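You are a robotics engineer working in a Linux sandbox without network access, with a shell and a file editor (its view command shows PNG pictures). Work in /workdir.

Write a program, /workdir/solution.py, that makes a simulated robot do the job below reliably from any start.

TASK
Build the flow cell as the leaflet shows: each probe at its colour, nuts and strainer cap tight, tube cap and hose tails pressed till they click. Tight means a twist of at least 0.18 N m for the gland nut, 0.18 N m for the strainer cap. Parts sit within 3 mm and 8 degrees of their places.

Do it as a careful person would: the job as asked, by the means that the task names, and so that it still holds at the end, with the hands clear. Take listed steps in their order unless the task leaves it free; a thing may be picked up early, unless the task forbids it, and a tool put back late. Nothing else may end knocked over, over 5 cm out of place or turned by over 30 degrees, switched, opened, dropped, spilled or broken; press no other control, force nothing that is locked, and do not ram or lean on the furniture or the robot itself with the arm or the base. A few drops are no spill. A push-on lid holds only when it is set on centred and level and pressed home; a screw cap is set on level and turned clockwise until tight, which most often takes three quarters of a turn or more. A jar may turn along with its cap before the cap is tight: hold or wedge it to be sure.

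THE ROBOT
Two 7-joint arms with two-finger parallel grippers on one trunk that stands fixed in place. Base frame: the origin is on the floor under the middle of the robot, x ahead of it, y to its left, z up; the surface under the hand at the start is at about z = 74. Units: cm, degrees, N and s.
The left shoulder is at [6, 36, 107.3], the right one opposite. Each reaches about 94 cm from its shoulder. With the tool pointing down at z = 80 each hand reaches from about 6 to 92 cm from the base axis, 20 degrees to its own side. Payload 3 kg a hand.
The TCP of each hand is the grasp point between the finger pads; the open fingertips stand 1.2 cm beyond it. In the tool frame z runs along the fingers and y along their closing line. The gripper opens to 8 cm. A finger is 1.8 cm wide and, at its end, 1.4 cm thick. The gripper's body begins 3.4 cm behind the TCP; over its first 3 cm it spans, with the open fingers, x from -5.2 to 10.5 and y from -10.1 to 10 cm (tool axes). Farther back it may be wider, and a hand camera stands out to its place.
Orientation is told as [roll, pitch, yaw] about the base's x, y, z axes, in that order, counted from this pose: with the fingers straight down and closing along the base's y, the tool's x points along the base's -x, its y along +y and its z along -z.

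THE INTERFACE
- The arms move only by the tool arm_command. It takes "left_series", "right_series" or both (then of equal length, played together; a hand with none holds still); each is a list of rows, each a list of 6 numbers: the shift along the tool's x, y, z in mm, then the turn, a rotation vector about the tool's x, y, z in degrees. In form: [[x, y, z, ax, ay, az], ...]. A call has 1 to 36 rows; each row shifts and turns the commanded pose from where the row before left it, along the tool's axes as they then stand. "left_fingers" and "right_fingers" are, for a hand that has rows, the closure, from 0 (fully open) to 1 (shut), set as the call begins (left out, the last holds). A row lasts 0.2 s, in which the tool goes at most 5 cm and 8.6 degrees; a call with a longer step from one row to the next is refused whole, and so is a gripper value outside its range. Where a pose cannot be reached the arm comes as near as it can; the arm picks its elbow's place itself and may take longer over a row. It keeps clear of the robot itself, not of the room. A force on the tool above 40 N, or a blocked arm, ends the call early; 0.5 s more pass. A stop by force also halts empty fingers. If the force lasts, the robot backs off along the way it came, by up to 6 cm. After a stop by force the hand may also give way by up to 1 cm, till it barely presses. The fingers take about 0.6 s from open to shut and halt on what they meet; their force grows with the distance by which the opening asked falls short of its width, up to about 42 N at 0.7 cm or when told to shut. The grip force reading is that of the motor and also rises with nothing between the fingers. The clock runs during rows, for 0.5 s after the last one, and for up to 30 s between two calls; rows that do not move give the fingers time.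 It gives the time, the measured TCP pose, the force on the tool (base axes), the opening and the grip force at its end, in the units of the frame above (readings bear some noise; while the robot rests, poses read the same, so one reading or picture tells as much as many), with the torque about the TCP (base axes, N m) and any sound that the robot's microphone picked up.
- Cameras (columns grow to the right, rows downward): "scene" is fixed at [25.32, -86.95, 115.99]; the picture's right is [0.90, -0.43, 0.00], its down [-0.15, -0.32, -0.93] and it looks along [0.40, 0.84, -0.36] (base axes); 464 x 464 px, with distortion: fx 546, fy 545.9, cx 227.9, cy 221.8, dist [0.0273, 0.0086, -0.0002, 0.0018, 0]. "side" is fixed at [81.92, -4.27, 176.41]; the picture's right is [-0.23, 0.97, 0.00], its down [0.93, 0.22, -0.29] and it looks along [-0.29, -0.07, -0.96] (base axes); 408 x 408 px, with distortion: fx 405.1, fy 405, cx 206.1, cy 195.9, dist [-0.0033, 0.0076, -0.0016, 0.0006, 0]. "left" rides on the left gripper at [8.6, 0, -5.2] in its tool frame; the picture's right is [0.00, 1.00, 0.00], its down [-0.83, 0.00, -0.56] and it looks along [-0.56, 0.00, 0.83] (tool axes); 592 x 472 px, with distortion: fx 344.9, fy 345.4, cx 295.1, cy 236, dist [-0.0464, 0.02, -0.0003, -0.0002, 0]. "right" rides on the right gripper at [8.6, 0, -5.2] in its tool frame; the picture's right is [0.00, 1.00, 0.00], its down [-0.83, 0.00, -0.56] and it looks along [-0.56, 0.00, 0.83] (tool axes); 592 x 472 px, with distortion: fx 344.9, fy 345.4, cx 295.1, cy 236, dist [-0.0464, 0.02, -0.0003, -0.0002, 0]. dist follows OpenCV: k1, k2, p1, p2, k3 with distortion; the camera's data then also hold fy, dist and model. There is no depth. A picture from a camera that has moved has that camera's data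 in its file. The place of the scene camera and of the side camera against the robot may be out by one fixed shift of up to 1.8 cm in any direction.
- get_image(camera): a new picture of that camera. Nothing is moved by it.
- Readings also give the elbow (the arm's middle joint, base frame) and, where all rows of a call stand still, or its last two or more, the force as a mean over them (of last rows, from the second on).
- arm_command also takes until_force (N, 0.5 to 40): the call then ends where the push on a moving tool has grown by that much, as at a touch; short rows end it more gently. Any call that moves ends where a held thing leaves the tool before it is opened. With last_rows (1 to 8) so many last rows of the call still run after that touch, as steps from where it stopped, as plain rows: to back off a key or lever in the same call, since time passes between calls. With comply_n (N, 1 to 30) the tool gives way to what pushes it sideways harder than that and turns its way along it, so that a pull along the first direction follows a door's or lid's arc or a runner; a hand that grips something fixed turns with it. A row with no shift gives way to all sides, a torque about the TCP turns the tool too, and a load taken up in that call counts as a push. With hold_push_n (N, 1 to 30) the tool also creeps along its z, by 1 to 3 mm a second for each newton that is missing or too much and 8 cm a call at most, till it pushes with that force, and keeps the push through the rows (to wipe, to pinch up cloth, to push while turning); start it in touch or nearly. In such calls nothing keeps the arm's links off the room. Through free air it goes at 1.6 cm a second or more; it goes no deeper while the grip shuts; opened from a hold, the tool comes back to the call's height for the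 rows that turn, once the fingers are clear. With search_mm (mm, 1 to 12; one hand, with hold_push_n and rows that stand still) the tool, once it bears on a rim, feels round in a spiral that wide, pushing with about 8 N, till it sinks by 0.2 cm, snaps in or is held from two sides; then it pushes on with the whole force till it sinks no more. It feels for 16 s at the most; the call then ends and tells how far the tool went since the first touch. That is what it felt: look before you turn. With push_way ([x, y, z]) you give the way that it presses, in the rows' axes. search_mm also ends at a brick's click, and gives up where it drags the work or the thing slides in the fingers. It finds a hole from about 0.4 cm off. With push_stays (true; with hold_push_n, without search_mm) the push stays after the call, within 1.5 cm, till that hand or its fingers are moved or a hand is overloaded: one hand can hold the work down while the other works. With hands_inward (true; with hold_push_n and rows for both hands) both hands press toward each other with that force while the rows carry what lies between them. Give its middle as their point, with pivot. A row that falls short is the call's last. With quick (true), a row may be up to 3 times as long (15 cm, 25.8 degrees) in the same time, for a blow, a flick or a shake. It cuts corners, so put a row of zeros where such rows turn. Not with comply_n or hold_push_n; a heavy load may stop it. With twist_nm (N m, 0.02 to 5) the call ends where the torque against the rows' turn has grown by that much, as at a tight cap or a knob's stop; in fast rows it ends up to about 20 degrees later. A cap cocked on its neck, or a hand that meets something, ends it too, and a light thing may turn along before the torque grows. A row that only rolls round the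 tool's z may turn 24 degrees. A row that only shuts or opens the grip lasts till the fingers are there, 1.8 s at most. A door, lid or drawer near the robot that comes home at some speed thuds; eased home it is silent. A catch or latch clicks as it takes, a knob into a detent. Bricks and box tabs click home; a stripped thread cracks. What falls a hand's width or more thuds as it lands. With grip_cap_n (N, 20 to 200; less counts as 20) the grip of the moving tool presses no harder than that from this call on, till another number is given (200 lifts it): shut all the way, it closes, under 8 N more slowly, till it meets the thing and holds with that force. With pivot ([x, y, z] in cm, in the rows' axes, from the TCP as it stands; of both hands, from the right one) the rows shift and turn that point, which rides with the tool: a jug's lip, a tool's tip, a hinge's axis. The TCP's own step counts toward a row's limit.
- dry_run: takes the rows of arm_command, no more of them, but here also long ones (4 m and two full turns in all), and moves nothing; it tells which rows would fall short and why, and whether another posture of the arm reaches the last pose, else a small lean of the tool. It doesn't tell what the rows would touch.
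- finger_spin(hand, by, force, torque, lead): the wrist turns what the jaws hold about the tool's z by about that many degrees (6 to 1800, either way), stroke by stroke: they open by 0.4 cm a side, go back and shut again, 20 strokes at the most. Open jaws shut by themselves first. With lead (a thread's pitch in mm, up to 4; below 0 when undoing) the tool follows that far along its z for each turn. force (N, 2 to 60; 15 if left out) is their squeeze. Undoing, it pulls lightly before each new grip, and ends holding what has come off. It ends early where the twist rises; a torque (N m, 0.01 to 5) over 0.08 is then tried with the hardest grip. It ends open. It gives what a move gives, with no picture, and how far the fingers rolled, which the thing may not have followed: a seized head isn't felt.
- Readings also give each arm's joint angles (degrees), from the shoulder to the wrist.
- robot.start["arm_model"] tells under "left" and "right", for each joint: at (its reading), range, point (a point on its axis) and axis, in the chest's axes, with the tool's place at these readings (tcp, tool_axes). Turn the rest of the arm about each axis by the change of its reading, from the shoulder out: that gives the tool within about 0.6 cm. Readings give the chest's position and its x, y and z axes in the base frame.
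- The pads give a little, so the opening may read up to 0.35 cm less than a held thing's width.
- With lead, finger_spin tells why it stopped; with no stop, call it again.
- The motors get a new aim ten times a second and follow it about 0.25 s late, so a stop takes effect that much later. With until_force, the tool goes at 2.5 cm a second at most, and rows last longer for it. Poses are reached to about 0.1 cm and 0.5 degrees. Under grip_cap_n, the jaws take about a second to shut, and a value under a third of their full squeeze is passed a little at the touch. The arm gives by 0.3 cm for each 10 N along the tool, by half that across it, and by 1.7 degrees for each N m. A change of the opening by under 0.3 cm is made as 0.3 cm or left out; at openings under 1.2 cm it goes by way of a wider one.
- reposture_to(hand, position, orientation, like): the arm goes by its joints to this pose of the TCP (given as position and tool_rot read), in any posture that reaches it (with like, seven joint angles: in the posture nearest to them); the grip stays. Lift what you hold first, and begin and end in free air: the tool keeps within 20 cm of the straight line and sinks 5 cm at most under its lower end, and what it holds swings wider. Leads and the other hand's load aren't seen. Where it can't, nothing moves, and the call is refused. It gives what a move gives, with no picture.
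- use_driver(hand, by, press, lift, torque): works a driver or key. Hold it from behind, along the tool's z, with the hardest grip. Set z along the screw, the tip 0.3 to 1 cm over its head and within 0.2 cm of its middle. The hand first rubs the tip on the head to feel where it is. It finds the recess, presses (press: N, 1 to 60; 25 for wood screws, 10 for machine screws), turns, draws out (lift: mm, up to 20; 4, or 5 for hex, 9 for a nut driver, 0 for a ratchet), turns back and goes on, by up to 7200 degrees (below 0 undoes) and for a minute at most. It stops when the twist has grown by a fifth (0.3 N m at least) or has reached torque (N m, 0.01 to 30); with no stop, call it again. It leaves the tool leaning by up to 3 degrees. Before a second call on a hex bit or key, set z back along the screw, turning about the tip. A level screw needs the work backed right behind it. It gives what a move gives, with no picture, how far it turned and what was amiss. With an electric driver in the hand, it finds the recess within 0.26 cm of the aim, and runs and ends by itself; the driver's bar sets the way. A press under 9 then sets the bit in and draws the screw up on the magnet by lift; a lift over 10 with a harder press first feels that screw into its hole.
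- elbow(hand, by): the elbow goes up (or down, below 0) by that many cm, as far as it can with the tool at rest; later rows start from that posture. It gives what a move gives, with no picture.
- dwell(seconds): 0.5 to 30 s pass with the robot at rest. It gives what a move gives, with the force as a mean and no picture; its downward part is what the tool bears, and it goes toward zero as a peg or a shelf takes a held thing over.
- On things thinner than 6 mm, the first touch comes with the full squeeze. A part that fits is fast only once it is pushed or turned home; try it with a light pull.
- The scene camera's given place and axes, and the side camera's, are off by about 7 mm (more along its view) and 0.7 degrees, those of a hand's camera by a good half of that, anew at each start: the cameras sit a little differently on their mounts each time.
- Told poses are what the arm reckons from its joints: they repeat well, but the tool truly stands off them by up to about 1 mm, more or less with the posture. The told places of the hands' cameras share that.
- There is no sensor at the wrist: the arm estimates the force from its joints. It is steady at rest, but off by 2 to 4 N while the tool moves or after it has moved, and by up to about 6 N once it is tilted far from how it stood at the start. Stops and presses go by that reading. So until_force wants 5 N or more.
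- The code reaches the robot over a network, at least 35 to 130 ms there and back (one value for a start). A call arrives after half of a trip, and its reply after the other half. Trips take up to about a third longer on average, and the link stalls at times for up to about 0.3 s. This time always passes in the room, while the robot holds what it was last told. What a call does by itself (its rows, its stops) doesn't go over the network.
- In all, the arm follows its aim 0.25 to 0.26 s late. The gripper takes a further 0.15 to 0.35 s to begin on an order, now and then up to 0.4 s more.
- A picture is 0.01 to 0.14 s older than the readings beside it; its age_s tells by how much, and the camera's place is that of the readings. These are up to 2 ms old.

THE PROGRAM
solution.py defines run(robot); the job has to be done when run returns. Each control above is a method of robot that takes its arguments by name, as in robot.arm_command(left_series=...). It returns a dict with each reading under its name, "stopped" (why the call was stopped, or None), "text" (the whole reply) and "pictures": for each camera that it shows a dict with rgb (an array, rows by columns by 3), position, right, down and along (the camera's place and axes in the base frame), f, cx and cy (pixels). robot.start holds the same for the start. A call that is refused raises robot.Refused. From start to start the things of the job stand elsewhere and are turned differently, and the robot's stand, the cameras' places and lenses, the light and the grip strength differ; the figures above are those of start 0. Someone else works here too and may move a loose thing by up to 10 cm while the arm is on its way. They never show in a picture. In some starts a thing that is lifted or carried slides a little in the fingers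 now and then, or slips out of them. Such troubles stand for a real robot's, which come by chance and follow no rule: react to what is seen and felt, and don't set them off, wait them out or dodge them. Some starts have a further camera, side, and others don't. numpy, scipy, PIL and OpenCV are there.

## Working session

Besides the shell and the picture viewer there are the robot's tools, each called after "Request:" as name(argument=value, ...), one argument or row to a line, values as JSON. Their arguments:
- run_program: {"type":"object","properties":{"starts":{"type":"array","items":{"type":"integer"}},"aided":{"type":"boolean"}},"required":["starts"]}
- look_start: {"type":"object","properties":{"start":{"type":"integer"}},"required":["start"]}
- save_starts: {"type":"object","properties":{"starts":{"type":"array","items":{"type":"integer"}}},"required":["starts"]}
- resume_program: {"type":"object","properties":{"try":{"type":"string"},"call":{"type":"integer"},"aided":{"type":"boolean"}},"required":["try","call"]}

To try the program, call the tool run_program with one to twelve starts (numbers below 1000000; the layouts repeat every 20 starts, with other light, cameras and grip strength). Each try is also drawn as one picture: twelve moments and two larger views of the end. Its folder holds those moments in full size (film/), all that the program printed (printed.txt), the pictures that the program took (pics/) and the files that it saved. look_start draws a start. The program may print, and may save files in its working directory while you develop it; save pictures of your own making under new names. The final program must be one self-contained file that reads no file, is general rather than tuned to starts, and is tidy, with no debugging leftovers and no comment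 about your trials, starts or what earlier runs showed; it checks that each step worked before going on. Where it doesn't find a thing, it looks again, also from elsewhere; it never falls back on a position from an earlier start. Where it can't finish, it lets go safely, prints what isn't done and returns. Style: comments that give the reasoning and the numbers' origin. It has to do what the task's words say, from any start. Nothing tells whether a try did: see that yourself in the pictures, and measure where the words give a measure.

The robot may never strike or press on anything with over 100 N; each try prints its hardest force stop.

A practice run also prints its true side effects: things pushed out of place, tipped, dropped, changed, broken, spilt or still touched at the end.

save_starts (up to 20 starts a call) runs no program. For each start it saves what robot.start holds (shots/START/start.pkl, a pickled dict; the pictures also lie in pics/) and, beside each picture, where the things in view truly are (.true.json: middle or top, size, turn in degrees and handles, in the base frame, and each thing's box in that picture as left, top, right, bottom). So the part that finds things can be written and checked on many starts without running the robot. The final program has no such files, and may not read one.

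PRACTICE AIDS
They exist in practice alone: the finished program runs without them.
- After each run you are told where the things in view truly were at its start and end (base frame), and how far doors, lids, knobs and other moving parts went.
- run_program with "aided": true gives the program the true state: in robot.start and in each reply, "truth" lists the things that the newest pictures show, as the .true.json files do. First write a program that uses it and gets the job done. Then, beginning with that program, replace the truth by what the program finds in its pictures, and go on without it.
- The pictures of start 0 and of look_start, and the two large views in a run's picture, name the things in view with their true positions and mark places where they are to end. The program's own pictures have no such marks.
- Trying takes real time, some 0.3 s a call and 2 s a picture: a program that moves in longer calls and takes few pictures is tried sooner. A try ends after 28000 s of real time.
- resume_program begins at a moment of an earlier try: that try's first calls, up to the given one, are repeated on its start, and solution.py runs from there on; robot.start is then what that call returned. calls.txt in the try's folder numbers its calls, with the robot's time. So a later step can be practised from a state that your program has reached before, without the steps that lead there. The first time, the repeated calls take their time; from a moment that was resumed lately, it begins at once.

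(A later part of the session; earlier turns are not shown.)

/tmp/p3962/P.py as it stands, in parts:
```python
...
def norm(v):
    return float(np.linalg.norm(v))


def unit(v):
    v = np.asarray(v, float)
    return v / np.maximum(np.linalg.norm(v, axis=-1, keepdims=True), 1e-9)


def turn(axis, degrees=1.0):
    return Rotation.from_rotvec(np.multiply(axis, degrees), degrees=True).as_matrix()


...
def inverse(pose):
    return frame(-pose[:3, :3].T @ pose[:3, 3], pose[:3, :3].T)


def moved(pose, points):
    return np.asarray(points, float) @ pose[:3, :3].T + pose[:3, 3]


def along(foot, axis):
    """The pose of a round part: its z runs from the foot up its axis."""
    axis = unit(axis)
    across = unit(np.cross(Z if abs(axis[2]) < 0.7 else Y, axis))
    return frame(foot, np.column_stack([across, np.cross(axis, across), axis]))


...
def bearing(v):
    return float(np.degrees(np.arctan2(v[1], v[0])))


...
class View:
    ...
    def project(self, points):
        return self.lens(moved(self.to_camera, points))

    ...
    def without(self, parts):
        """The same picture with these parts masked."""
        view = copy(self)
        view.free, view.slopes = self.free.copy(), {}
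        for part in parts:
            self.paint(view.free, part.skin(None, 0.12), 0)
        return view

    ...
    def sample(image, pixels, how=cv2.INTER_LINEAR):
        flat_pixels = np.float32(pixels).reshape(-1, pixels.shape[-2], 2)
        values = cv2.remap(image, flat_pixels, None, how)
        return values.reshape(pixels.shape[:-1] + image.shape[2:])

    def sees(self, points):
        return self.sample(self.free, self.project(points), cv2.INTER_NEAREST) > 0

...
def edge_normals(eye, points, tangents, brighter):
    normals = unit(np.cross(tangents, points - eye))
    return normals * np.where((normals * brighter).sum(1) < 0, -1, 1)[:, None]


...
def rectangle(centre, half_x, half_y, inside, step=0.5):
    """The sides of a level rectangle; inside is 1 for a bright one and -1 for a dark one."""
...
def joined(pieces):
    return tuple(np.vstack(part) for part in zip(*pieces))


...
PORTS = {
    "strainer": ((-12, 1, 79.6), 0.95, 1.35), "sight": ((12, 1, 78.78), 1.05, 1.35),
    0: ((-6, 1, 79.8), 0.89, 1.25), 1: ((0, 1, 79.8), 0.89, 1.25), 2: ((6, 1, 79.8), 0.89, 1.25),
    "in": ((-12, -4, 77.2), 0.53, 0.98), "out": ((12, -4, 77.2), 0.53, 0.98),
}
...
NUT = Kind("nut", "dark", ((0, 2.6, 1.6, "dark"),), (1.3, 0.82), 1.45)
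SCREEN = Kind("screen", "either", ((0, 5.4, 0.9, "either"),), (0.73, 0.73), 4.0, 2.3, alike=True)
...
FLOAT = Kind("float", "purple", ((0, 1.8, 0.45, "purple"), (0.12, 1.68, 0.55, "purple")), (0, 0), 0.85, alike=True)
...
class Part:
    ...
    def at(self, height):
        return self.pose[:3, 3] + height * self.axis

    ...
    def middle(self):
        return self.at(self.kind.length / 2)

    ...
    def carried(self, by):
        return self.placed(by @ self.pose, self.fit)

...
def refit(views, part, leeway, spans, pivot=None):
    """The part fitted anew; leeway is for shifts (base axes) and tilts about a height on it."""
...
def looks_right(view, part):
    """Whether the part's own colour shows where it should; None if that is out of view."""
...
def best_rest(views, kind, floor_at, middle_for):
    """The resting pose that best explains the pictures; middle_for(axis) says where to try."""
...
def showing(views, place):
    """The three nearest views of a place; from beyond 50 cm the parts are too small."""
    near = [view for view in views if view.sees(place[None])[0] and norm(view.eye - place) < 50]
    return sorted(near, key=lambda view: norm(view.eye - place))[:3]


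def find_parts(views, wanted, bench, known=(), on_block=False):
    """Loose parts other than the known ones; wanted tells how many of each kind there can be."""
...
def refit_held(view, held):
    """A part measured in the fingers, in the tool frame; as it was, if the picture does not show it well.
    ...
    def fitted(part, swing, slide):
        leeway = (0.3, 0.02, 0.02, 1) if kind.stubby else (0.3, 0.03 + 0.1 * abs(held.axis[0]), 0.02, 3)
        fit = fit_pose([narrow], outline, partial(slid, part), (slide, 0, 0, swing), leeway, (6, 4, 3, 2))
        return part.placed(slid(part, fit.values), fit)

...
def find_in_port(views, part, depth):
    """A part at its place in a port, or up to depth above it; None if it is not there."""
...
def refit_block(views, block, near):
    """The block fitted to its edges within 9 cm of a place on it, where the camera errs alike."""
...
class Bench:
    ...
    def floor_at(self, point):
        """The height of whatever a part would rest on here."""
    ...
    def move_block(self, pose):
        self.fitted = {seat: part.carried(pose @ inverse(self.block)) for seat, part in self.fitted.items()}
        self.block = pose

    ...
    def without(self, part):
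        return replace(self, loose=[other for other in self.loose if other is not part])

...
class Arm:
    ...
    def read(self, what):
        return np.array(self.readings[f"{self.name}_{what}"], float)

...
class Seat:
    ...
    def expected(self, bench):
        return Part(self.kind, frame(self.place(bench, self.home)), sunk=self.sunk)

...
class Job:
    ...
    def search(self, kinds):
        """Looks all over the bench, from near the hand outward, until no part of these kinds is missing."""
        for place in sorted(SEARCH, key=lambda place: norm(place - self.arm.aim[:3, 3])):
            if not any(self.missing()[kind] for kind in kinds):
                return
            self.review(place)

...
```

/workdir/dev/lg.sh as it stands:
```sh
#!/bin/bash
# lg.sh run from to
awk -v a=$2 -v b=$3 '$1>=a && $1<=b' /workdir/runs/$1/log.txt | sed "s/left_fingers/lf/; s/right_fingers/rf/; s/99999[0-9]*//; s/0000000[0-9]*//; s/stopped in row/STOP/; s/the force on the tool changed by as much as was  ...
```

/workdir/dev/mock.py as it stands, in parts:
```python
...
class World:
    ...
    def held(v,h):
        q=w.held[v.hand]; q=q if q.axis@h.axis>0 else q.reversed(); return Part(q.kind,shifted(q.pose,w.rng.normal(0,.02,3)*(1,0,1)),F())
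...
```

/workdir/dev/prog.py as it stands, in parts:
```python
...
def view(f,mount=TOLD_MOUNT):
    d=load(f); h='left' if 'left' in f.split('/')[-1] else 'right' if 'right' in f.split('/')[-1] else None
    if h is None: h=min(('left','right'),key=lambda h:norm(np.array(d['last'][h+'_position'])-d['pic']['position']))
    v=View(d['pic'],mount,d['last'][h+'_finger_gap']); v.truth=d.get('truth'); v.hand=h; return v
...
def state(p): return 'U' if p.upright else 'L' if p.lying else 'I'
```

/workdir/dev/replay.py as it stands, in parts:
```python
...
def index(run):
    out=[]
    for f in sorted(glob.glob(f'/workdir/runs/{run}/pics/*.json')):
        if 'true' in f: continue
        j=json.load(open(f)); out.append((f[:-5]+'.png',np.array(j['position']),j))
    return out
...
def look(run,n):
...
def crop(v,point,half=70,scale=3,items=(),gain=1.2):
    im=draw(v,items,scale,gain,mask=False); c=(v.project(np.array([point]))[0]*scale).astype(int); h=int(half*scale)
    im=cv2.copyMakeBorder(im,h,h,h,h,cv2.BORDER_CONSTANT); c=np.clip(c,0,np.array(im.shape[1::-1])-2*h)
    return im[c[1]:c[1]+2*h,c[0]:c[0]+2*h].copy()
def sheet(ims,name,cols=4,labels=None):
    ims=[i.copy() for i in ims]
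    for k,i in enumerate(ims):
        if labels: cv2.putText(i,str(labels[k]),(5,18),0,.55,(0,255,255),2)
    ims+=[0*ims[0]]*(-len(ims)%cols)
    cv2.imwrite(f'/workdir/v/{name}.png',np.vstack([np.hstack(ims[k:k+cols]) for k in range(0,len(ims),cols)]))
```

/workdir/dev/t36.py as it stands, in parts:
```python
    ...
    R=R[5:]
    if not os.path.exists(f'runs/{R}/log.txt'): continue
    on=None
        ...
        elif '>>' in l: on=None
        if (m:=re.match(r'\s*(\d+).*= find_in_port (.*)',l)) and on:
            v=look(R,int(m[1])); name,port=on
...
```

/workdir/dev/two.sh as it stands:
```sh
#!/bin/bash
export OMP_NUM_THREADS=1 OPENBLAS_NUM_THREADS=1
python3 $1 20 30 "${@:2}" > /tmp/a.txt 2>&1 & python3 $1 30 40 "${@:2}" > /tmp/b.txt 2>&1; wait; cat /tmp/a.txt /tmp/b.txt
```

View /workdir/v/a.png

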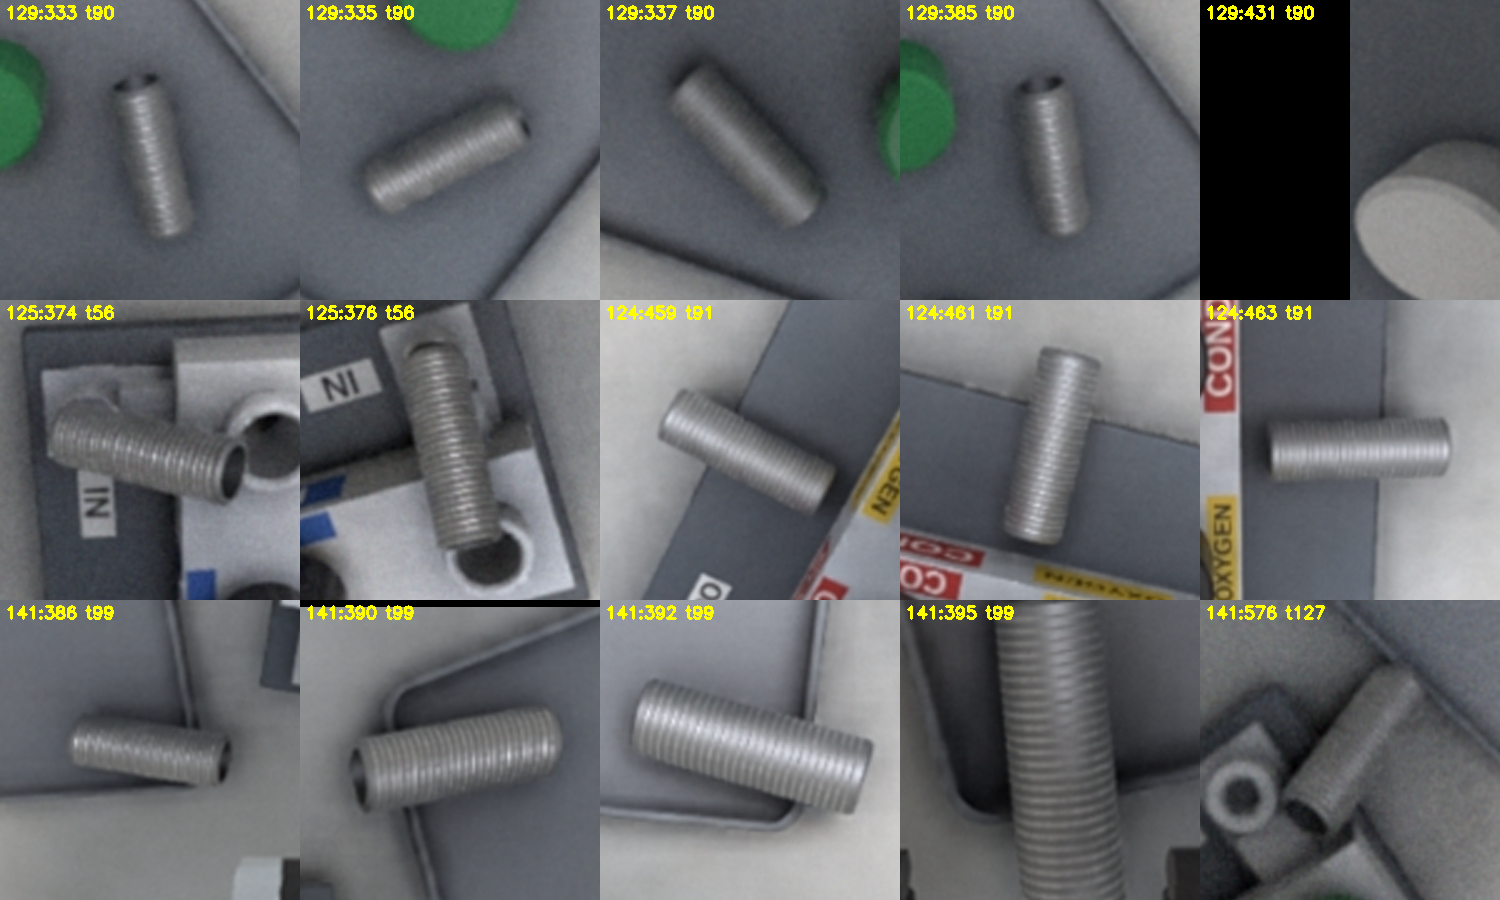

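```bash
cd /workdir && cat > dev/t42.py <<'EOF'
from replay import *
def true_part(t,kind):
    c=np.array(t['centre']); best=None
    return c,t['yaw'],t['tilt']
def ribs(view,part):
    hs=np.arange(.4,5.0,.04); side=unit(np.cross(part.axis,part.middle-view.eye)); up=np.cross(side,part.axis); up*=np.sign(up@(view.eye-part.middle))
    P=np.array([[part.at(h)+.9*(np.cos(a)*up+np.sin(a)*side) for h in hs] for a in np.radians(np.linspace(-35,35,9))])
    I=view.sample(view.rgb.mean(2),view.project(P),cv2.INTER_CUBIC); I=I/I.mean()-1; I=I-cv2.GaussianBlur(I,(31,1),6)
    fr=np.linspace(2.5,8,56); A=(abs(I*np.hanning(len(hs))@np.exp(2j*np.pi*hs[:,None]*fr))**2).mean(0)**.5/len(hs)*4
    return fr[A.argmax()],A.max(),np.median(A)
for R,ns in (('016_start129',(333,335,337)),('016_start129',(385,387,389)),('016_start125',(372,374,376)),('016_start124',(459,461,463)),('016_start141',(386,388,390)),('016_start141',(392,395)),('016_start141',(576,578,580))):
    have=sorted(int(f[-7:-3]) for f in glob.glob(f'runs/{R}/look*.pk'))
    V=[look(R,min(have,key=lambda h:abs(h-n))) for n in ns]; t=[t for v in V for t in v.truth if 'screen' in t['name']][0]
    c=np.array(t['centre']); best=[]
    for h in range(0,360,10):
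        ax=turn(Z,h)@turn(Y,t['tilt'])@Z
        p=refit(V,Part(SCREEN,along(c-2.7*ax,ax)),(.1,.1,.1,3,3),(4,3,2)); best.append(p)
    p=max(best,key=lambda p:p.fit.evidence)
    print(R,ns,c,t['yaw'],t['tilt'],'fit',p.middle,p.axis,'share %.2f ev %.0f'%(p.fit.share,p.fit.evidence),[looks_right(v,p) for v in V])
    print('    ribs',[np.round(ribs(v,p),3) for v in V],[round(norm(v.eye-c)) for v in V])
    q=best_rest(V,SCREEN,V[0].bench.floor_at,lambda a:np.append(c[:2],V[0].bench.floor_at(c)+(2.7 if a[2] else .9)))
    print('    best_rest',q and (q.middle,q.axis,q.fit.share))
EOF
python3 dev/t42.py
```

```text
016_start129 (333, 335, 337) [ 64.9 -17.7  75.4] 73.0 90 fit [ 65.01 -17.75  75.44] [-0.95  0.3   0.04] share 0.47 ev 9 [True, True, True]
    ribs [array([2.8 , 0.04, 0.  ]), array([2.8 , 0.02, 0.  ]), array([5.  , 0.01, 0.  ])] [29, 28, 27]
    best_rest None
016_start129 (385, 387, 389) [ 64.9 -17.7  75.4] 73.0 90 fit [ 65.01 -17.73  75.43] [-0.96  0.29  0.04] share 0.52 ev 15 [True, True, True]
    ribs [array([2.8 , 0.03, 0.  ]), array([2.9 , 0.02, 0.  ]), array([5.  , 0.01, 0.  ])] [30, 30, 28]
    best_rest None
016_start125 (372, 374, 376) [ 48.2 -13.   79.2] -136.0 56 fit [ 48.27 -13.16  79.26] [-0.41  0.72  0.56] share 0.69 ev 42 [True, True, True]
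    ribs [array([3.3 , 0.01, 0.  ]), array([2.5 , 0.06, 0.01]), array([5.  , 0.09, 0.01])] [23, 24, 24]
    best_rest None
016_start124 (459, 461, 463) [61.2 -8.5 76.3] -89.0 91 fit [61.1  -8.57 76.34] [-1.   -0.02 -0.01] share 0.60 ev 21 [True, True, True]
    ribs [array([5.  , 0.02, 0.  ]), array([5.  , 0.04, 0.  ]), array([5.  , 0.03, 0.  ])] [28, 26, 27]
    best_rest (array([61.09, -8.57, 76.37]), array([1.  , 0.02, 0.01]), np.float64(0.6050672876741421))
016_start141 (386, 388, 390) [ 71.3 -16.   75.8] -7.0 99 fit [ 71.2  -16.02  75.83] [-0.02 -0.98 -0.21] share 0.51 ev 11 [True, True, True]
    ribs [array([2.7 , 0.03, 0.  ]), array([5.  , 0.04, 0.  ]), array([4.9 , 0.07, 0.01])] [32, 28, 27]
    best_rest (array([ 71.37, -16.02,  75.58]), array([ 0.21,  0.98, -0.03]), np.float64(0.4595956360922358))
016_start141 (392, 395) [ 71.3 -16.   75.8] -7.0 99 fit [ 71.2  -16.04  75.78] [ 0.13  0.99 -0.11] share 0.50 ev 9 [True, True]
    ribs [array([4.9 , 0.05, 0.01]), array([4.4 , 0.09, 0.01])] [20, 15]
    best_rest (array([ 71.18, -16.07,  75.68]), array([ 0.1 ,  0.99, -0.06]), np.float64(0.543149537699557))
016_start141 (576, 578, 580) [ 66.1 -12.4  76.3] -45.0 127 fit [ 66.08 -12.45  76.34] [ 0.07 -0.79 -0.61] share 0.64 ev 40 [True, False, True]
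    ribs [array([2.9 , 0.01, 0.  ]), array([2.5 , 0.01, 0.  ]), array([3.3 , 0.01, 0.  ])] [26, 27, 28]
    best_rest None
```

```bash
cd /workdir && dev/lg.sh 016_start141 660 760 150 | grep -v "^ *[0-9]* *[0-9.]* *[lr] " | grep "hose\|look" | sed -n 1,200p | tail -22; dev/lg.sh 016_start140 142 160 150 | grep "look\|seal"; dev/lg.sh 016_start124 172 190 150 | grep "look\|red"
```

```text
 727 1351.5 look right [73.91 -3.56 94.92]
 729 1355.5 look right [73.48 -4.45 94.95]
 731 1358.9 look right [74.41 -4.5 94.97]
 731 1358.9 = relocate <hose tail [75.8 -6.28 74.95] ax[0.12 0.99 0.05] sh0.72>
 733 1367.3 look right [73.9 -3.54 94.87]
 735 1371.4 look right [73.59 -4.47 94.93]
 737 1375.9 look right [74.56 -4.05 94.92]
 737 1375.9 = relocate <hose tail [75.82 -6.29 74.99] ax[0.13 0.99 0.02] sh0.79>
 739 1385.1 look right [73.82 -3.55 94.95]
 741 1389.2 look right [73.58 -4.6 94.88]
 743 1392.7 look right [74.46 -4.51 94.9 ]
 743 1392.7 = relocate <hose tail [75.79 -6.26 74.99] ax[0.12 0.99 0.04] sh0.73>
 745 1400.8 look right [73.9 -3.52 94.95]
 747 1405.0 look right [73.53 -4.56 94.95]
 749 1409.5 look right [74.58 -4.03 94.91]
 749 1409.5 = relocate <hose tail [75.81 -6.28 75.01] ax[0.13 0.99 0.02] sh0.75>
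 751 1418.8 look right [73.82 -3.52 94.93]
 753 1422.8 look right [73.55 -4.48 94.91]
 755 1426.2 look right [74.48 -4.51 94.92]
 755 1426.2 = relocate <hose tail [75.81 -6.28 75. ] ax[0.12 0.99 0.04] sh0.74>
 757 1434.4 look right [73.84 -3.56 94.97]
 759 1438.5 look right [73.55 -4.55 94.87]
 142 298.9 ## DROP seal transit 0.67 [ 52.45 -14.3 89.14]
 142 298.9 !! insert the seal slipped out of the left hand
 144 301.1 look left [ 52.64 -13.75 94.91]
 146 304.2 look left [ 51.9 -14.05 94.93]
 148 307.4 look left [ 52.07 -14.67 95.01]
 148 307.4 = find_parts <seal [ 51.96 -13.76 75.5 ] ax[-0.01 0.01 1. ] sh0.78>
 151 320.1 look right [ 59.6 -26.54 88.58]
 154 323.9 look right [ 57.33 -26.82 81.45]
 160 332.9 look right [ 57.45 -26.77 89.27]
 172 298.8 ## DROP red probe transit 0.84 [67.78 -8.11 94.21]
 172 298.8 !! insert the red probe slipped out of the left hand
 175 306.0 look right [67.3 -7.81 95.03]
 177 309.2 look right [67.39 -8.49 94.92]
 179 312.3 look right [68.13 -8.68 94.91]
 179 312.3 = find_parts <red probe [80.96 -9.38 75.35] ax[ 0.39 -0.92 -0.07] sh0.80>
 181 319.6 look right [ 73.43 -13.18 94.89]
 183 323.3 look right [ 73.89 -14.01 94.94]
 185 326.4 look right [ 74.52 -13.69 94.92]
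 185 326.4 = relocate <red probe [80.91 -9.4 75.37] ax[ 0.38 -0.92 -0.05] sh0.84>
 187 334.4 look right [ 73.48 -13.3 94.9 ]
 189 338.1 look right [ 73.83 -14.08 95. ]
```

```bash
cd /workdir && cat > dev/t43.py <<'EOF'
from replay import *
ims=[];L=[]
for R,n,p in (('141',727,(76.2,-4.1,75)),('141',729,(76.2,-4.1,75)),('141',731,(76.2,-4.1,75)),('140',144,(52,-13.7,76)),('140',146,(52,-13.7,76)),('140',148,(52,-13.7,76)),('124',181,(82.8,-13.6,75)),('124',183,(82.8,-13.6,75)),('124',185,(82.8,-13.6,75))):
    v=look('016_start'+R,n); ims.append(crop(v,np.array(p),110,2,[(leaflet_outline,v.bench.leaflet)],gain=1.4)); L.append(f'{R}:{n}')
    print(R,v.bench.leaflet[:3,3],bearing(v.bench.leaflet[:3,0]),moved(inverse(v.bench.leaflet),p),moved(inverse(v.bench.block),p))
sheet(ims,'a',3,L)
EOF
python3 dev/t43.py
```

```text
141 [79.99 13.22  0.  ] -8.380415216639154 [ -1.23 -17.69  75.  ] [ -5.27 -11.7   75.  ]
141 [79.99 13.22  0.  ] -8.380415216639154 [ -1.23 -17.69  75.  ] [ -5.27 -11.7   75.  ]
141 [79.99 13.22  0.  ] -8.380415216639154 [ -1.23 -17.69  75.  ] [ -5.27 -11.7   75.  ]
140 [78.17 -5.24  0.  ] -1.2820670835962757 [-25.97  -9.04  76.  ] [ 8.84 -2.41 76.  ]
140 [78.17 -5.24  0.  ] -1.2820670835962757 [-25.97  -9.04  76.  ] [ 8.84 -2.41 76.  ]
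140 [78.17 -5.24  0.  ] -1.2820670835962757 [-25.97  -9.04  76.  ] [ 8.84 -2.41 76.  ]
124 [ 85.31 -15.57   0.  ] 14.247562207496141 [-1.95  2.53 75.  ] [ 8.01 16.53 75.  ]
124 [ 85.31 -15.57   0.  ] 14.247562207496141 [-1.95  2.53 75.  ] [ 8.01 16.53 75.  ]
124 [ 85.31 -15.57   0.  ] 14.247562207496141 [-1.95  2.53 75.  ] [ 8.01 16.53 75.  ]
```

View /workdir/v/a.png

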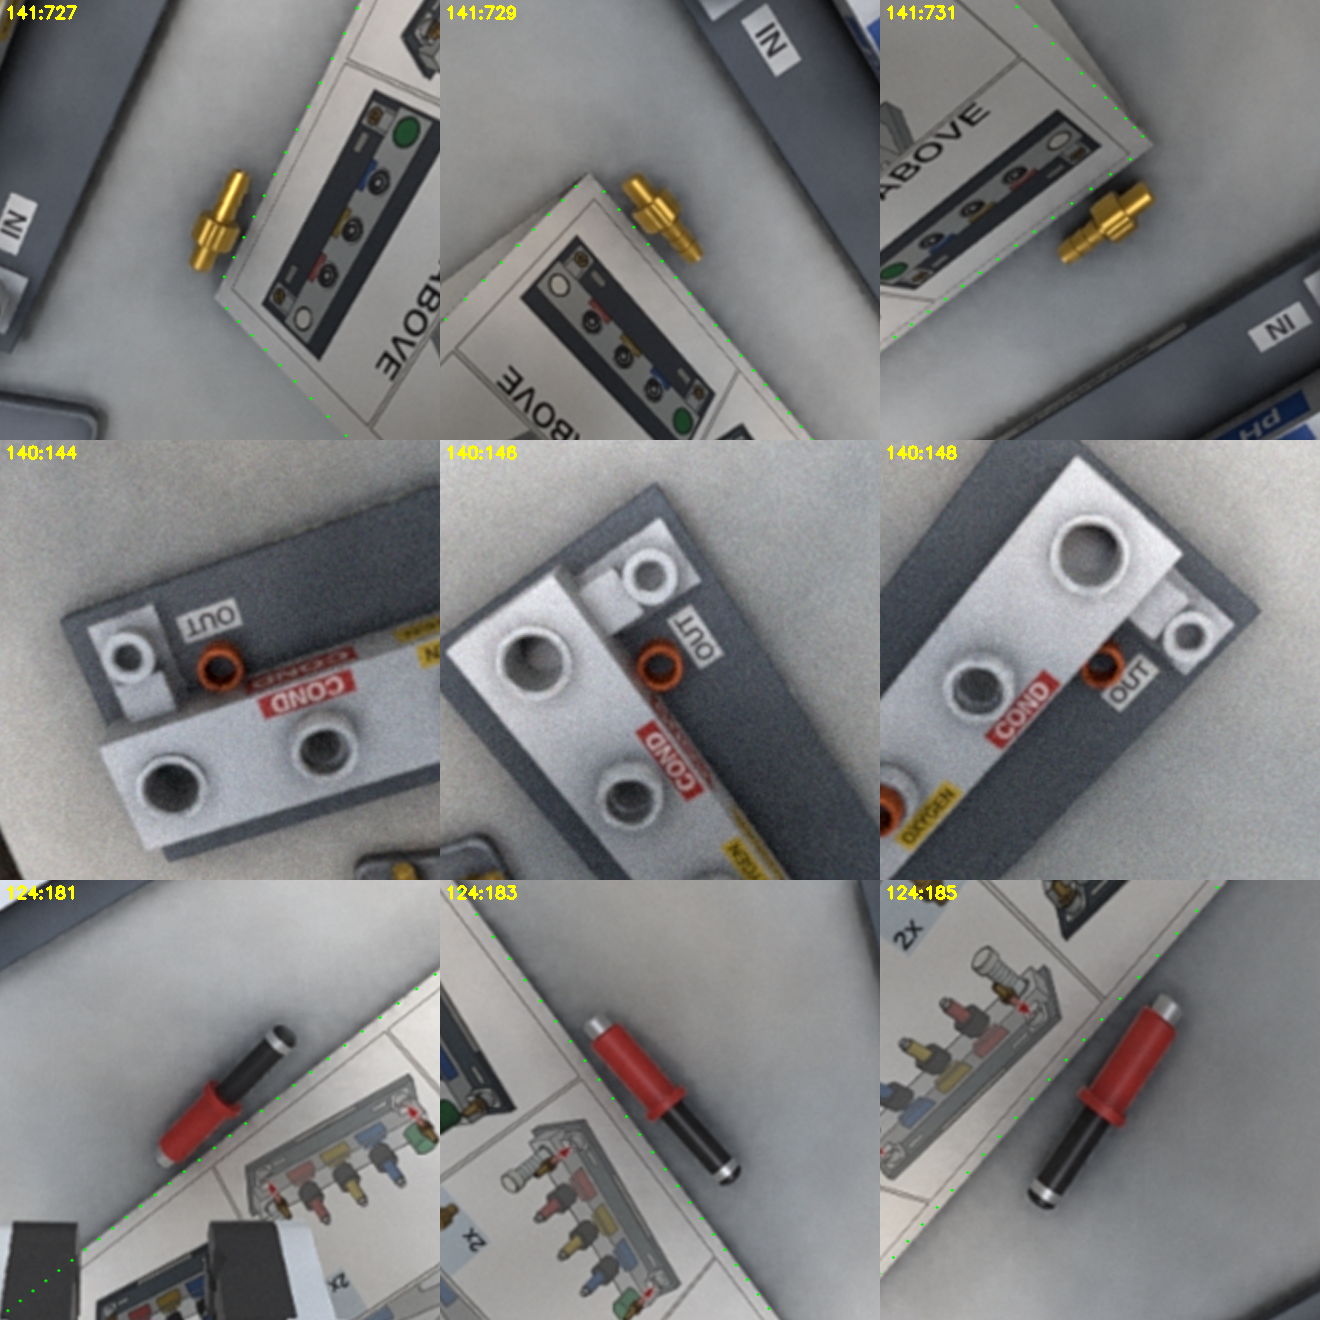

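```bash
cd /workdir && cat > dev/t44.py <<'EOF'
from replay import *
import re
def boxo(lo,hi):
    def o(eye):
        c=(np.array(lo)+hi)/2; c[2]=hi[2]; h=(np.array(hi)-lo)/2
        p,t,b=joined(rectangle(c,h[0],h[1],1,.12)); return [('light',p,edge_normals(eye,p,t,b))]
    return o
ims=[];L=[]
R='015_start120'
ns=[int(m[1]) for l in open(f'runs/{R}/log.txt') if (m:=re.match(r'\s*(\d+).* look ',l))][8:14]
V=[look('016_start140',n) for n in (144,146,148)]+[look('016_start125',n) for n in (372,374,376)]
for v,s in zip(V,(1,1,1,-1,-1,-1)):
    b=v.bench.block
    ims.append(crop(v,moved(b,(12*s,-3.5,76.5)),45,5,[(boxo((12*s-1.3,-5.3,0),(12*s+1.3,-2.7,76.1)),b),(boxo((12*s-.8,-3,0),(12*s+.8,-1.4,77.1)),b,(0,0,255))],gain=1.3))
sheet(ims,'a',3)
EOF
python3 dev/t44.py
```

```text
(no output)
```

View /workdir/v/a.png

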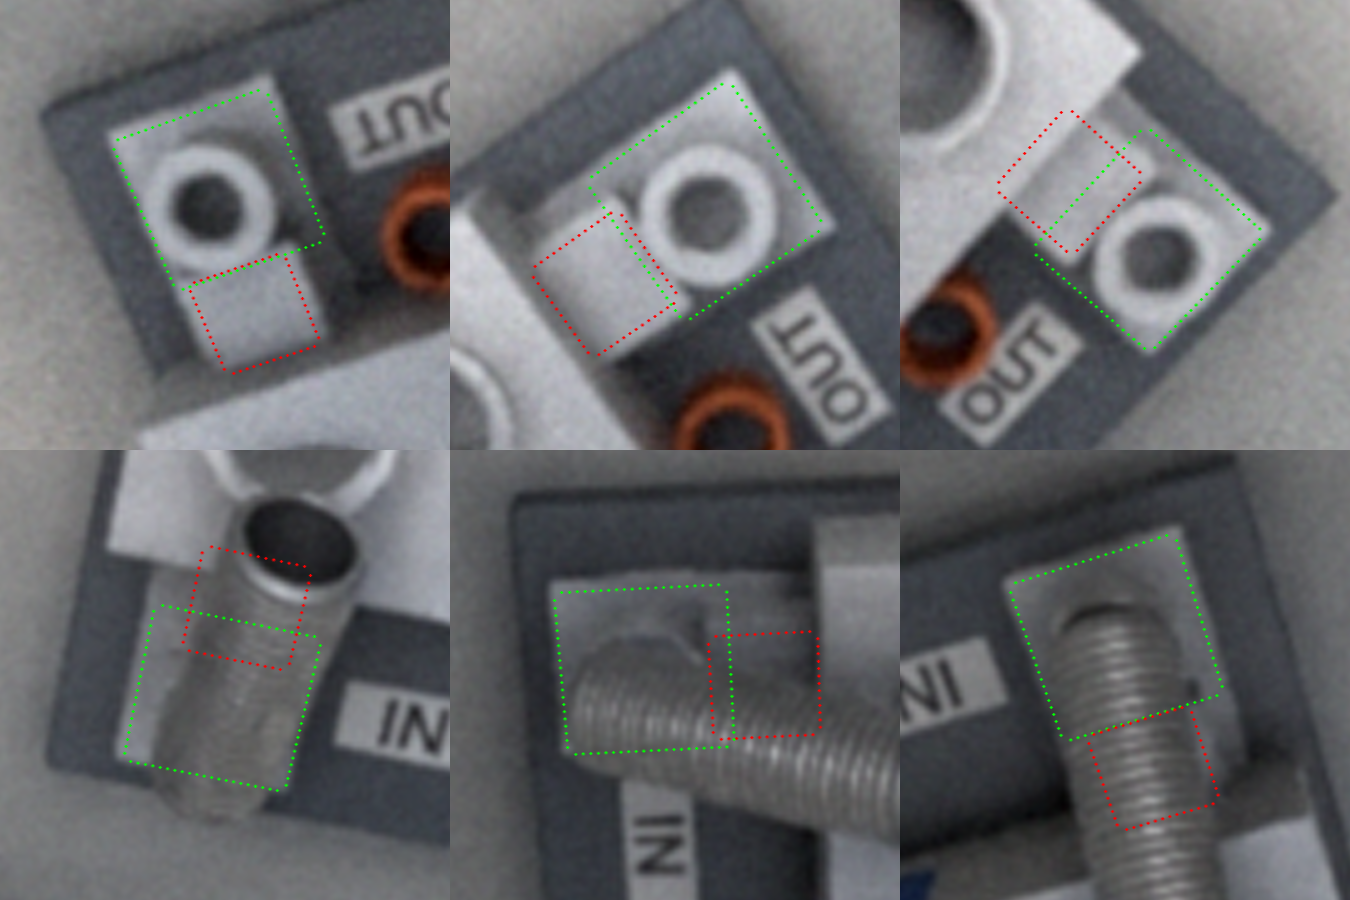

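```bash
cd /workdir && cat > dev/t45.py <<'EOF'
# mate share in the first line-up view; also with the mate absent (views before it was fitted are used as negatives elsewhere)
from replay import *
import re,collections
half=int(sys.argv[1])>25; out=collections.defaultdict(list)
for R in sorted(glob.glob('runs/01[456]_*/log.txt'))[half::2]:
    R=R.split('/')[1]; want=None
    for l in open(f'runs/{R}/log.txt'):
        if m:=re.search(r'>> insert .*\] the (.*) at (.*)',l): want=(m[1],m[2])
        elif '!!' in l: want=None
        elif want and (m:=re.match(r'\s*(\d+).* look ',l)):
            v=look(R,int(m[1])); name,port=want; want=None
            cands=[s for s in v.seats if s.kind.name.split()[-1]==name.split()[-1] and str(s).endswith(port) and s.mate and (s.kind.name==name or 'probe' in name)]
            if not cands or cands[0].mate not in v.bench.fitted: continue
            mate=v.bench.fitted[cands[0].mate]; held=refit_held(v,v.held); w=v.without([held.carried(v.tool)])
            blk,_=refit_block([w.without(v.bench.fitted.values())],v.bench.block,PORTS[cands[0].port][0]); v.bench.move_block(blk); mate=v.bench.fitted[cands[0].mate]
            f=refit([w],mate,(0.06,0.06,0.05,1,1),(6,4,3,2),mate.sunk)
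            out[name.split()[-1] if 'probe' in name else name].append((round(f.fit.share,2),round(f.fit.seen),R[-3:]+':'+m[1]))
for k,x in out.items(): x.sort(); print(k,len(x),[(float(a),int(b),c) for a,b,c in x[:5]],'median',x[len(x)//2][0])
EOF
time dev/two.sh dev/t45.py
```

```text
probe 36 [(0.48, 43, '138:109'), (0.77, 44, '116:142'), (0.77, 44, '138:129'), (0.79, 44, '110:125'), (0.82, 44, '116:124')] median 0.88
nut 36 [(0.13, 65, '124:403'), (0.76, 65, '110:261'), (0.76, 69, '138:283'), (0.76, 70, '120:263'), (0.77, 67, '116:280')] median 0.84
strainer cap 12 [(0.77, 24, '127:457'), (0.77, 35, '146:336'), (0.79, 17, '112:330'), (0.8, 19, '110:331'), (0.8, 22, '123:344')] median 0.82
float 10 [(0.53, 85, '120:407'), (0.58, 85, '138:421'), (0.59, 85, '146:419'), (0.63, 85, '116:482'), (0.71, 85, '114:408')] median 0.73
tube cap 11 [(0.48, 85, '120:425'), (0.55, 85, '138:439'), (0.56, 80, '146:437'), (0.64, 82, '116:500'), (0.66, 85, '124:741')] median 0.73
probe 33 [(0.71, 44, '141:155'), (0.72, 44, '137:124'), (0.73, 44, '141:208'), (0.81, 44, '137:142'), (0.81, 44, '141:137')] median 0.88
nut 33 [(0.71, 67, '129:280'), (0.74, 67, '129:183'), (0.75, 65, '125:211'), (0.75, 65, '141:333'), (0.76, 67, '137:255')] median 0.84
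strainer cap 13 [(0.06, 19, '152:442'), (0.14, 23, '141:506'), (0.17, 20, '129:469'), (0.61, 18, '152:416'), (0.72, 20, '141:493')] median 0.76
float 9 [(0.53, 85, '111:421'), (0.53, 85, '122:407'), (0.53, 85, '139:418'), (0.64, 85, '101:405'), (0.66, 85, '108:394')] median 0.66
tube cap 9 [(0.48, 85, '139:455'), (0.51, 85, '111:439'), (0.52, 82, '122:441'), (0.63, 85, '101:423'), (0.63, 85, '108:412')] median 0.63
real	0m19.851s
user	0m32.893s
sys	0m1.064s
```

```bash
cd /workdir && cat > dev/t46.py <<'EOF'
# find_in_port on seats that are empty (negatives) in close views
from replay import *
import re,collections
half=int(sys.argv[1])>25; out=collections.defaultdict(list); N=collections.Counter()
for R in sorted(glob.glob('runs/01[45]_*/log.txt'))[half::2]:
    R=R.split('/')[1]; L=open(f'runs/{R}/log.txt').read().split('\n')
    for i,l in enumerate(L):
        if '= find_in_port' in l:
            n=int(l.split()[0]); v=look(R,n); b=v.bench
            for s in v.seats:
                if s in b.fitted or (s.mate and s.mate not in b.fitted): continue
                e=s.expected(b)
                if norm((v.tool[:3,3]-e.middle)[:2])<3 or norm(v.eye-e.middle)>24 or not v.sees(e.middle[None])[0]: continue
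                if any(q.port==s.port and q not in b.fitted and v.seats.index(q)<v.seats.index(s) for q in v.seats): continue
                w=v.without([replace(b.fitted[s.mate],sunk=5.0)]) if s.kind is NUT else v
                p=find_in_port([w],e,0 if s.kind is FLOAT else s.entry-s.home); k=s.kind.name.split()[-1] if 'probe' in s.kind.name else s.kind.name; N[k]+=1
                if p: out[k].append((round(float(p.fit.share),2),round(float(p.at(0)[2]-s.home),1),R[-3:]+':'+str(n)))
for k in N: print(k,N[k],len(out[k]),sorted(out[k])[::-1][:6])
EOF
time dev/two.sh dev/t46.py
```

```text
seal 22 0 []
screen 51 1 [(0.43, -0.2, '135:233')]
hose tail 140 0 []
probe 44 0 []
sight tube 53 0 []
nut 63 0 []
float 9 9 [(0.94, 0.1, '138:428'), (0.92, 0.1, '106:400'), (0.91, 0.0, '120:414'), (0.9, 0.1, '114:415'), (0.89, 0.0, '123:426'), (0.87, 0.1, '110:417')]
seal 18 0 []
screen 47 0 []
hose tail 107 0 []
probe 36 0 []
sight tube 43 0 []
nut 53 0 []
float 8 6 [(0.92, 0.1, '101:412'), (0.9, 0.0, '139:425'), (0.88, 0.0, '122:416'), (0.87, -0.0, '111:428'), (0.86, -0.0, '108:401'), (0.65, -0.0, '133:438')]
real	0m21.574s
user	0m36.727s
sys	0m0.472s
```

```bash
cd /workdir && cat > dev/t47.py <<'EOF'
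from replay import *
print(' '*12,np.arange(-1.3,1.31,.1))
for R,ns in (('016_start129',(333,335,337)),('016_start125',(372,374,376)),('016_start124',(459,461,463)),('016_start141',(386,388,390)),('016_start141',(392,395)),('016_start141',(576,578,580))):
    have=sorted(int(f[-7:-3]) for f in glob.glob(f'runs/{R}/look*.pk'))
    V=[look(R,min(have,key=lambda h:abs(h-n))) for n in ns]; t=[t for v in V for t in v.truth if 'screen' in t['name']][0]
    c=np.array(t['centre']); best=[]
    for h in range(0,360,10):
        ax=turn(Z,h)@turn(Y,t['tilt'])@Z
        best.append(refit(V,Part(SCREEN,along(c-2.7*ax,ax)),(.1,.1,.1,3,3),(4,3,2)))
    p=max(best,key=lambda p:p.fit.evidence)
    for v,n in zip(V,ns):
        side=unit(np.cross(p.axis,p.middle-v.eye)); Pn=np.array([[p.at(h)+o*side for h in np.arange(1,4.4,.1)] for o in np.arange(-1.3,1.31,.1)])
        I=v.sample(v.soft.mean(2),v.project(Pn)).mean(1); print(R[-3:],n,' '.join(f'{x:3.0f}' for x in I))
EOF
python3 dev/t47.py
```

```text
             [-1.3 -1.2 -1.1 -1.  -0.9 -0.8 -0.7 -0.6 -0.5 -0.4 -0.3 -0.2 -0.1  0.   0.1  0.2  0.3  0.4  0.5  0.6  0.7  0.8  0.9  1.   1.1  1.2  1.3]
129 333  52  50  48  49  53  58  63  67  71  76  83  92  99 103 100  90  78  69  62  56  52  49  48  47  48  49  51
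129 335  62  60  59  62  67  73  77  81  86  92  99 102 101  94  84  75  67  60  54  50  47  44  41  39  41  45  48
129 337  54  52  51  51  53  57  61  65  71  76  82  86  86  82  74  66  59  53  48  43  40  36  31  28  30  34  38
125 372  51  42  39  45  62  77  81  80  79  78  79  81  83  85  83  81  75  70  65  63  62  64  71  79  83  86  88
125 374  47  50  52  54  60  64  67  68  69  72  76  82  90  89  81  74  66  61  57  56  54  54  55  56  56  58  61
125 376  49  46  44  47  54  58  61  64  67  70  73  77  85  92  93  88  79  69  63  59  56  56  60  64  65  65  66
124 459  50  45  41  39  45  54  61  67  72  79  85  92 101 110 117 118 111 100  89  80  72  67  63  60  59  60  61
124 461  57  54  52  53  59  65  69  73  79  87  97 108 117 120 114 104  92  81  73  67  61  56  52  50  51  53  55
124 463  71  70  69  69  71  74  79  84  91 101 113 121 124 118 107  94  83  75  70  65  60  55  49  46  48  51  55
141 386  37  34  32  33  38  44  48  51  56  61  66  72  80  88  92  91  87  82  77  75  74  70  58  41  36  40  46
141 388  42  40  39  41  46  51  55  60  66  74  82  90  93  91  86  81  77  74  72  70  67  57  44  40  40  40  40
141 390  45  43  42  45  53  60  65  72  81  91  98  98  92  86  81  78  77  76  75  71  66  54  39  35  38  41  43
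141 392  57  51  46  46  62  74  78  81  86  91  97 107 120 131 136 129 115 100  88  78  72  69  70  72  73  75  77
141 395  27  24  21  18  27  45  53  59  64  67  68  69  71  73  75  74  72  67  62  57  53  50  46  39  34  35  37
141 576  55  54  53  54  57  58  58  61  67  73  76  75  71  67  64  62  61  60  58  55  53  48  34  19  15  19  24
141 578  55  55  55  54  51  49  48  49  51  52  53  53  53  52  53  52  51  51  51  51  50  44  31  17  12  13  16
141 580  49  47  45  47  52  56  58  58  58  59  62  66  72  76  77  76  72  67  62  60  60  61  59  54  51  52  54
```

```bash
cd /workdir && cat > dev/reviews.py <<'EOF'
from replay import *
import re
def reviews(pattern):
    for f in sorted(glob.glob(f'/workdir/runs/{pattern}/log.txt')):
        R=f.split('/')[3]; cur=None; last=None
        for l in open(f):
            if '>> review' in l: cur=[]; place=l.split('review')[1].strip()
            elif cur is not None and (m:=re.match(r'\s*(\d+).* look ',l)): cur.append(int(m[1]))
            elif cur and ('=' in l or '>>' in l or '!!' in l):
                if len(cur)>1 and place!=last: yield R,cur
                cur=None; last=place
EOF
cat > dev/t48.py <<'EOF'
# screen candidates in review triples
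from reviews import *
half=int(sys.argv[1])>25
for R,ns in list(reviews('016_*'))[half::2]:
    V=[look(R,n) for n in ns]; b=V[0].bench; T=[np.array(t['centre']) for v in V for t in v.truth if 'screen' in t['name']]
    known=[p for p in b.loose if p.kind is not SCREEN]; t0=time.time()
    F=[]
    for ob in (False,True): F+=find_parts(V,{SCREEN:5},b,known+F,ob)
    for p in F:
        near=showing(V,p.middle); ok=bool(T) and norm(T[0]-p.middle)<1
        print('TRUE ' if ok else 'false',R[-3:],ns[0],state(p),p.middle,'sh %.2f ev %.0f'%(p.fit.share,p.fit.evidence),[looks_right(v,p) for v in near])
    if T and not any(norm(T[0]-p.middle)<1 for p in F) and len(showing(V,T[0]))>1 and not any(s.kind is SCREEN for s in b.fitted): print('MISS ',R[-3:],ns[0],T[0],[round(norm(v.eye-T[0])) for v in showing(V,T[0])])
EOF
time dev/two.sh dev/t48.py > /tmp/o.txt; sort /tmp/o.txt | cut -c1-110 | awk '{c[$1$4]++; if(c[$1$4]<=22)print} END{for(k in c)print k,c[k]}'
```

```text
Still running in the background as job /tmp/bash_jobs.1000/34b933d4502f (pid 4141).
```

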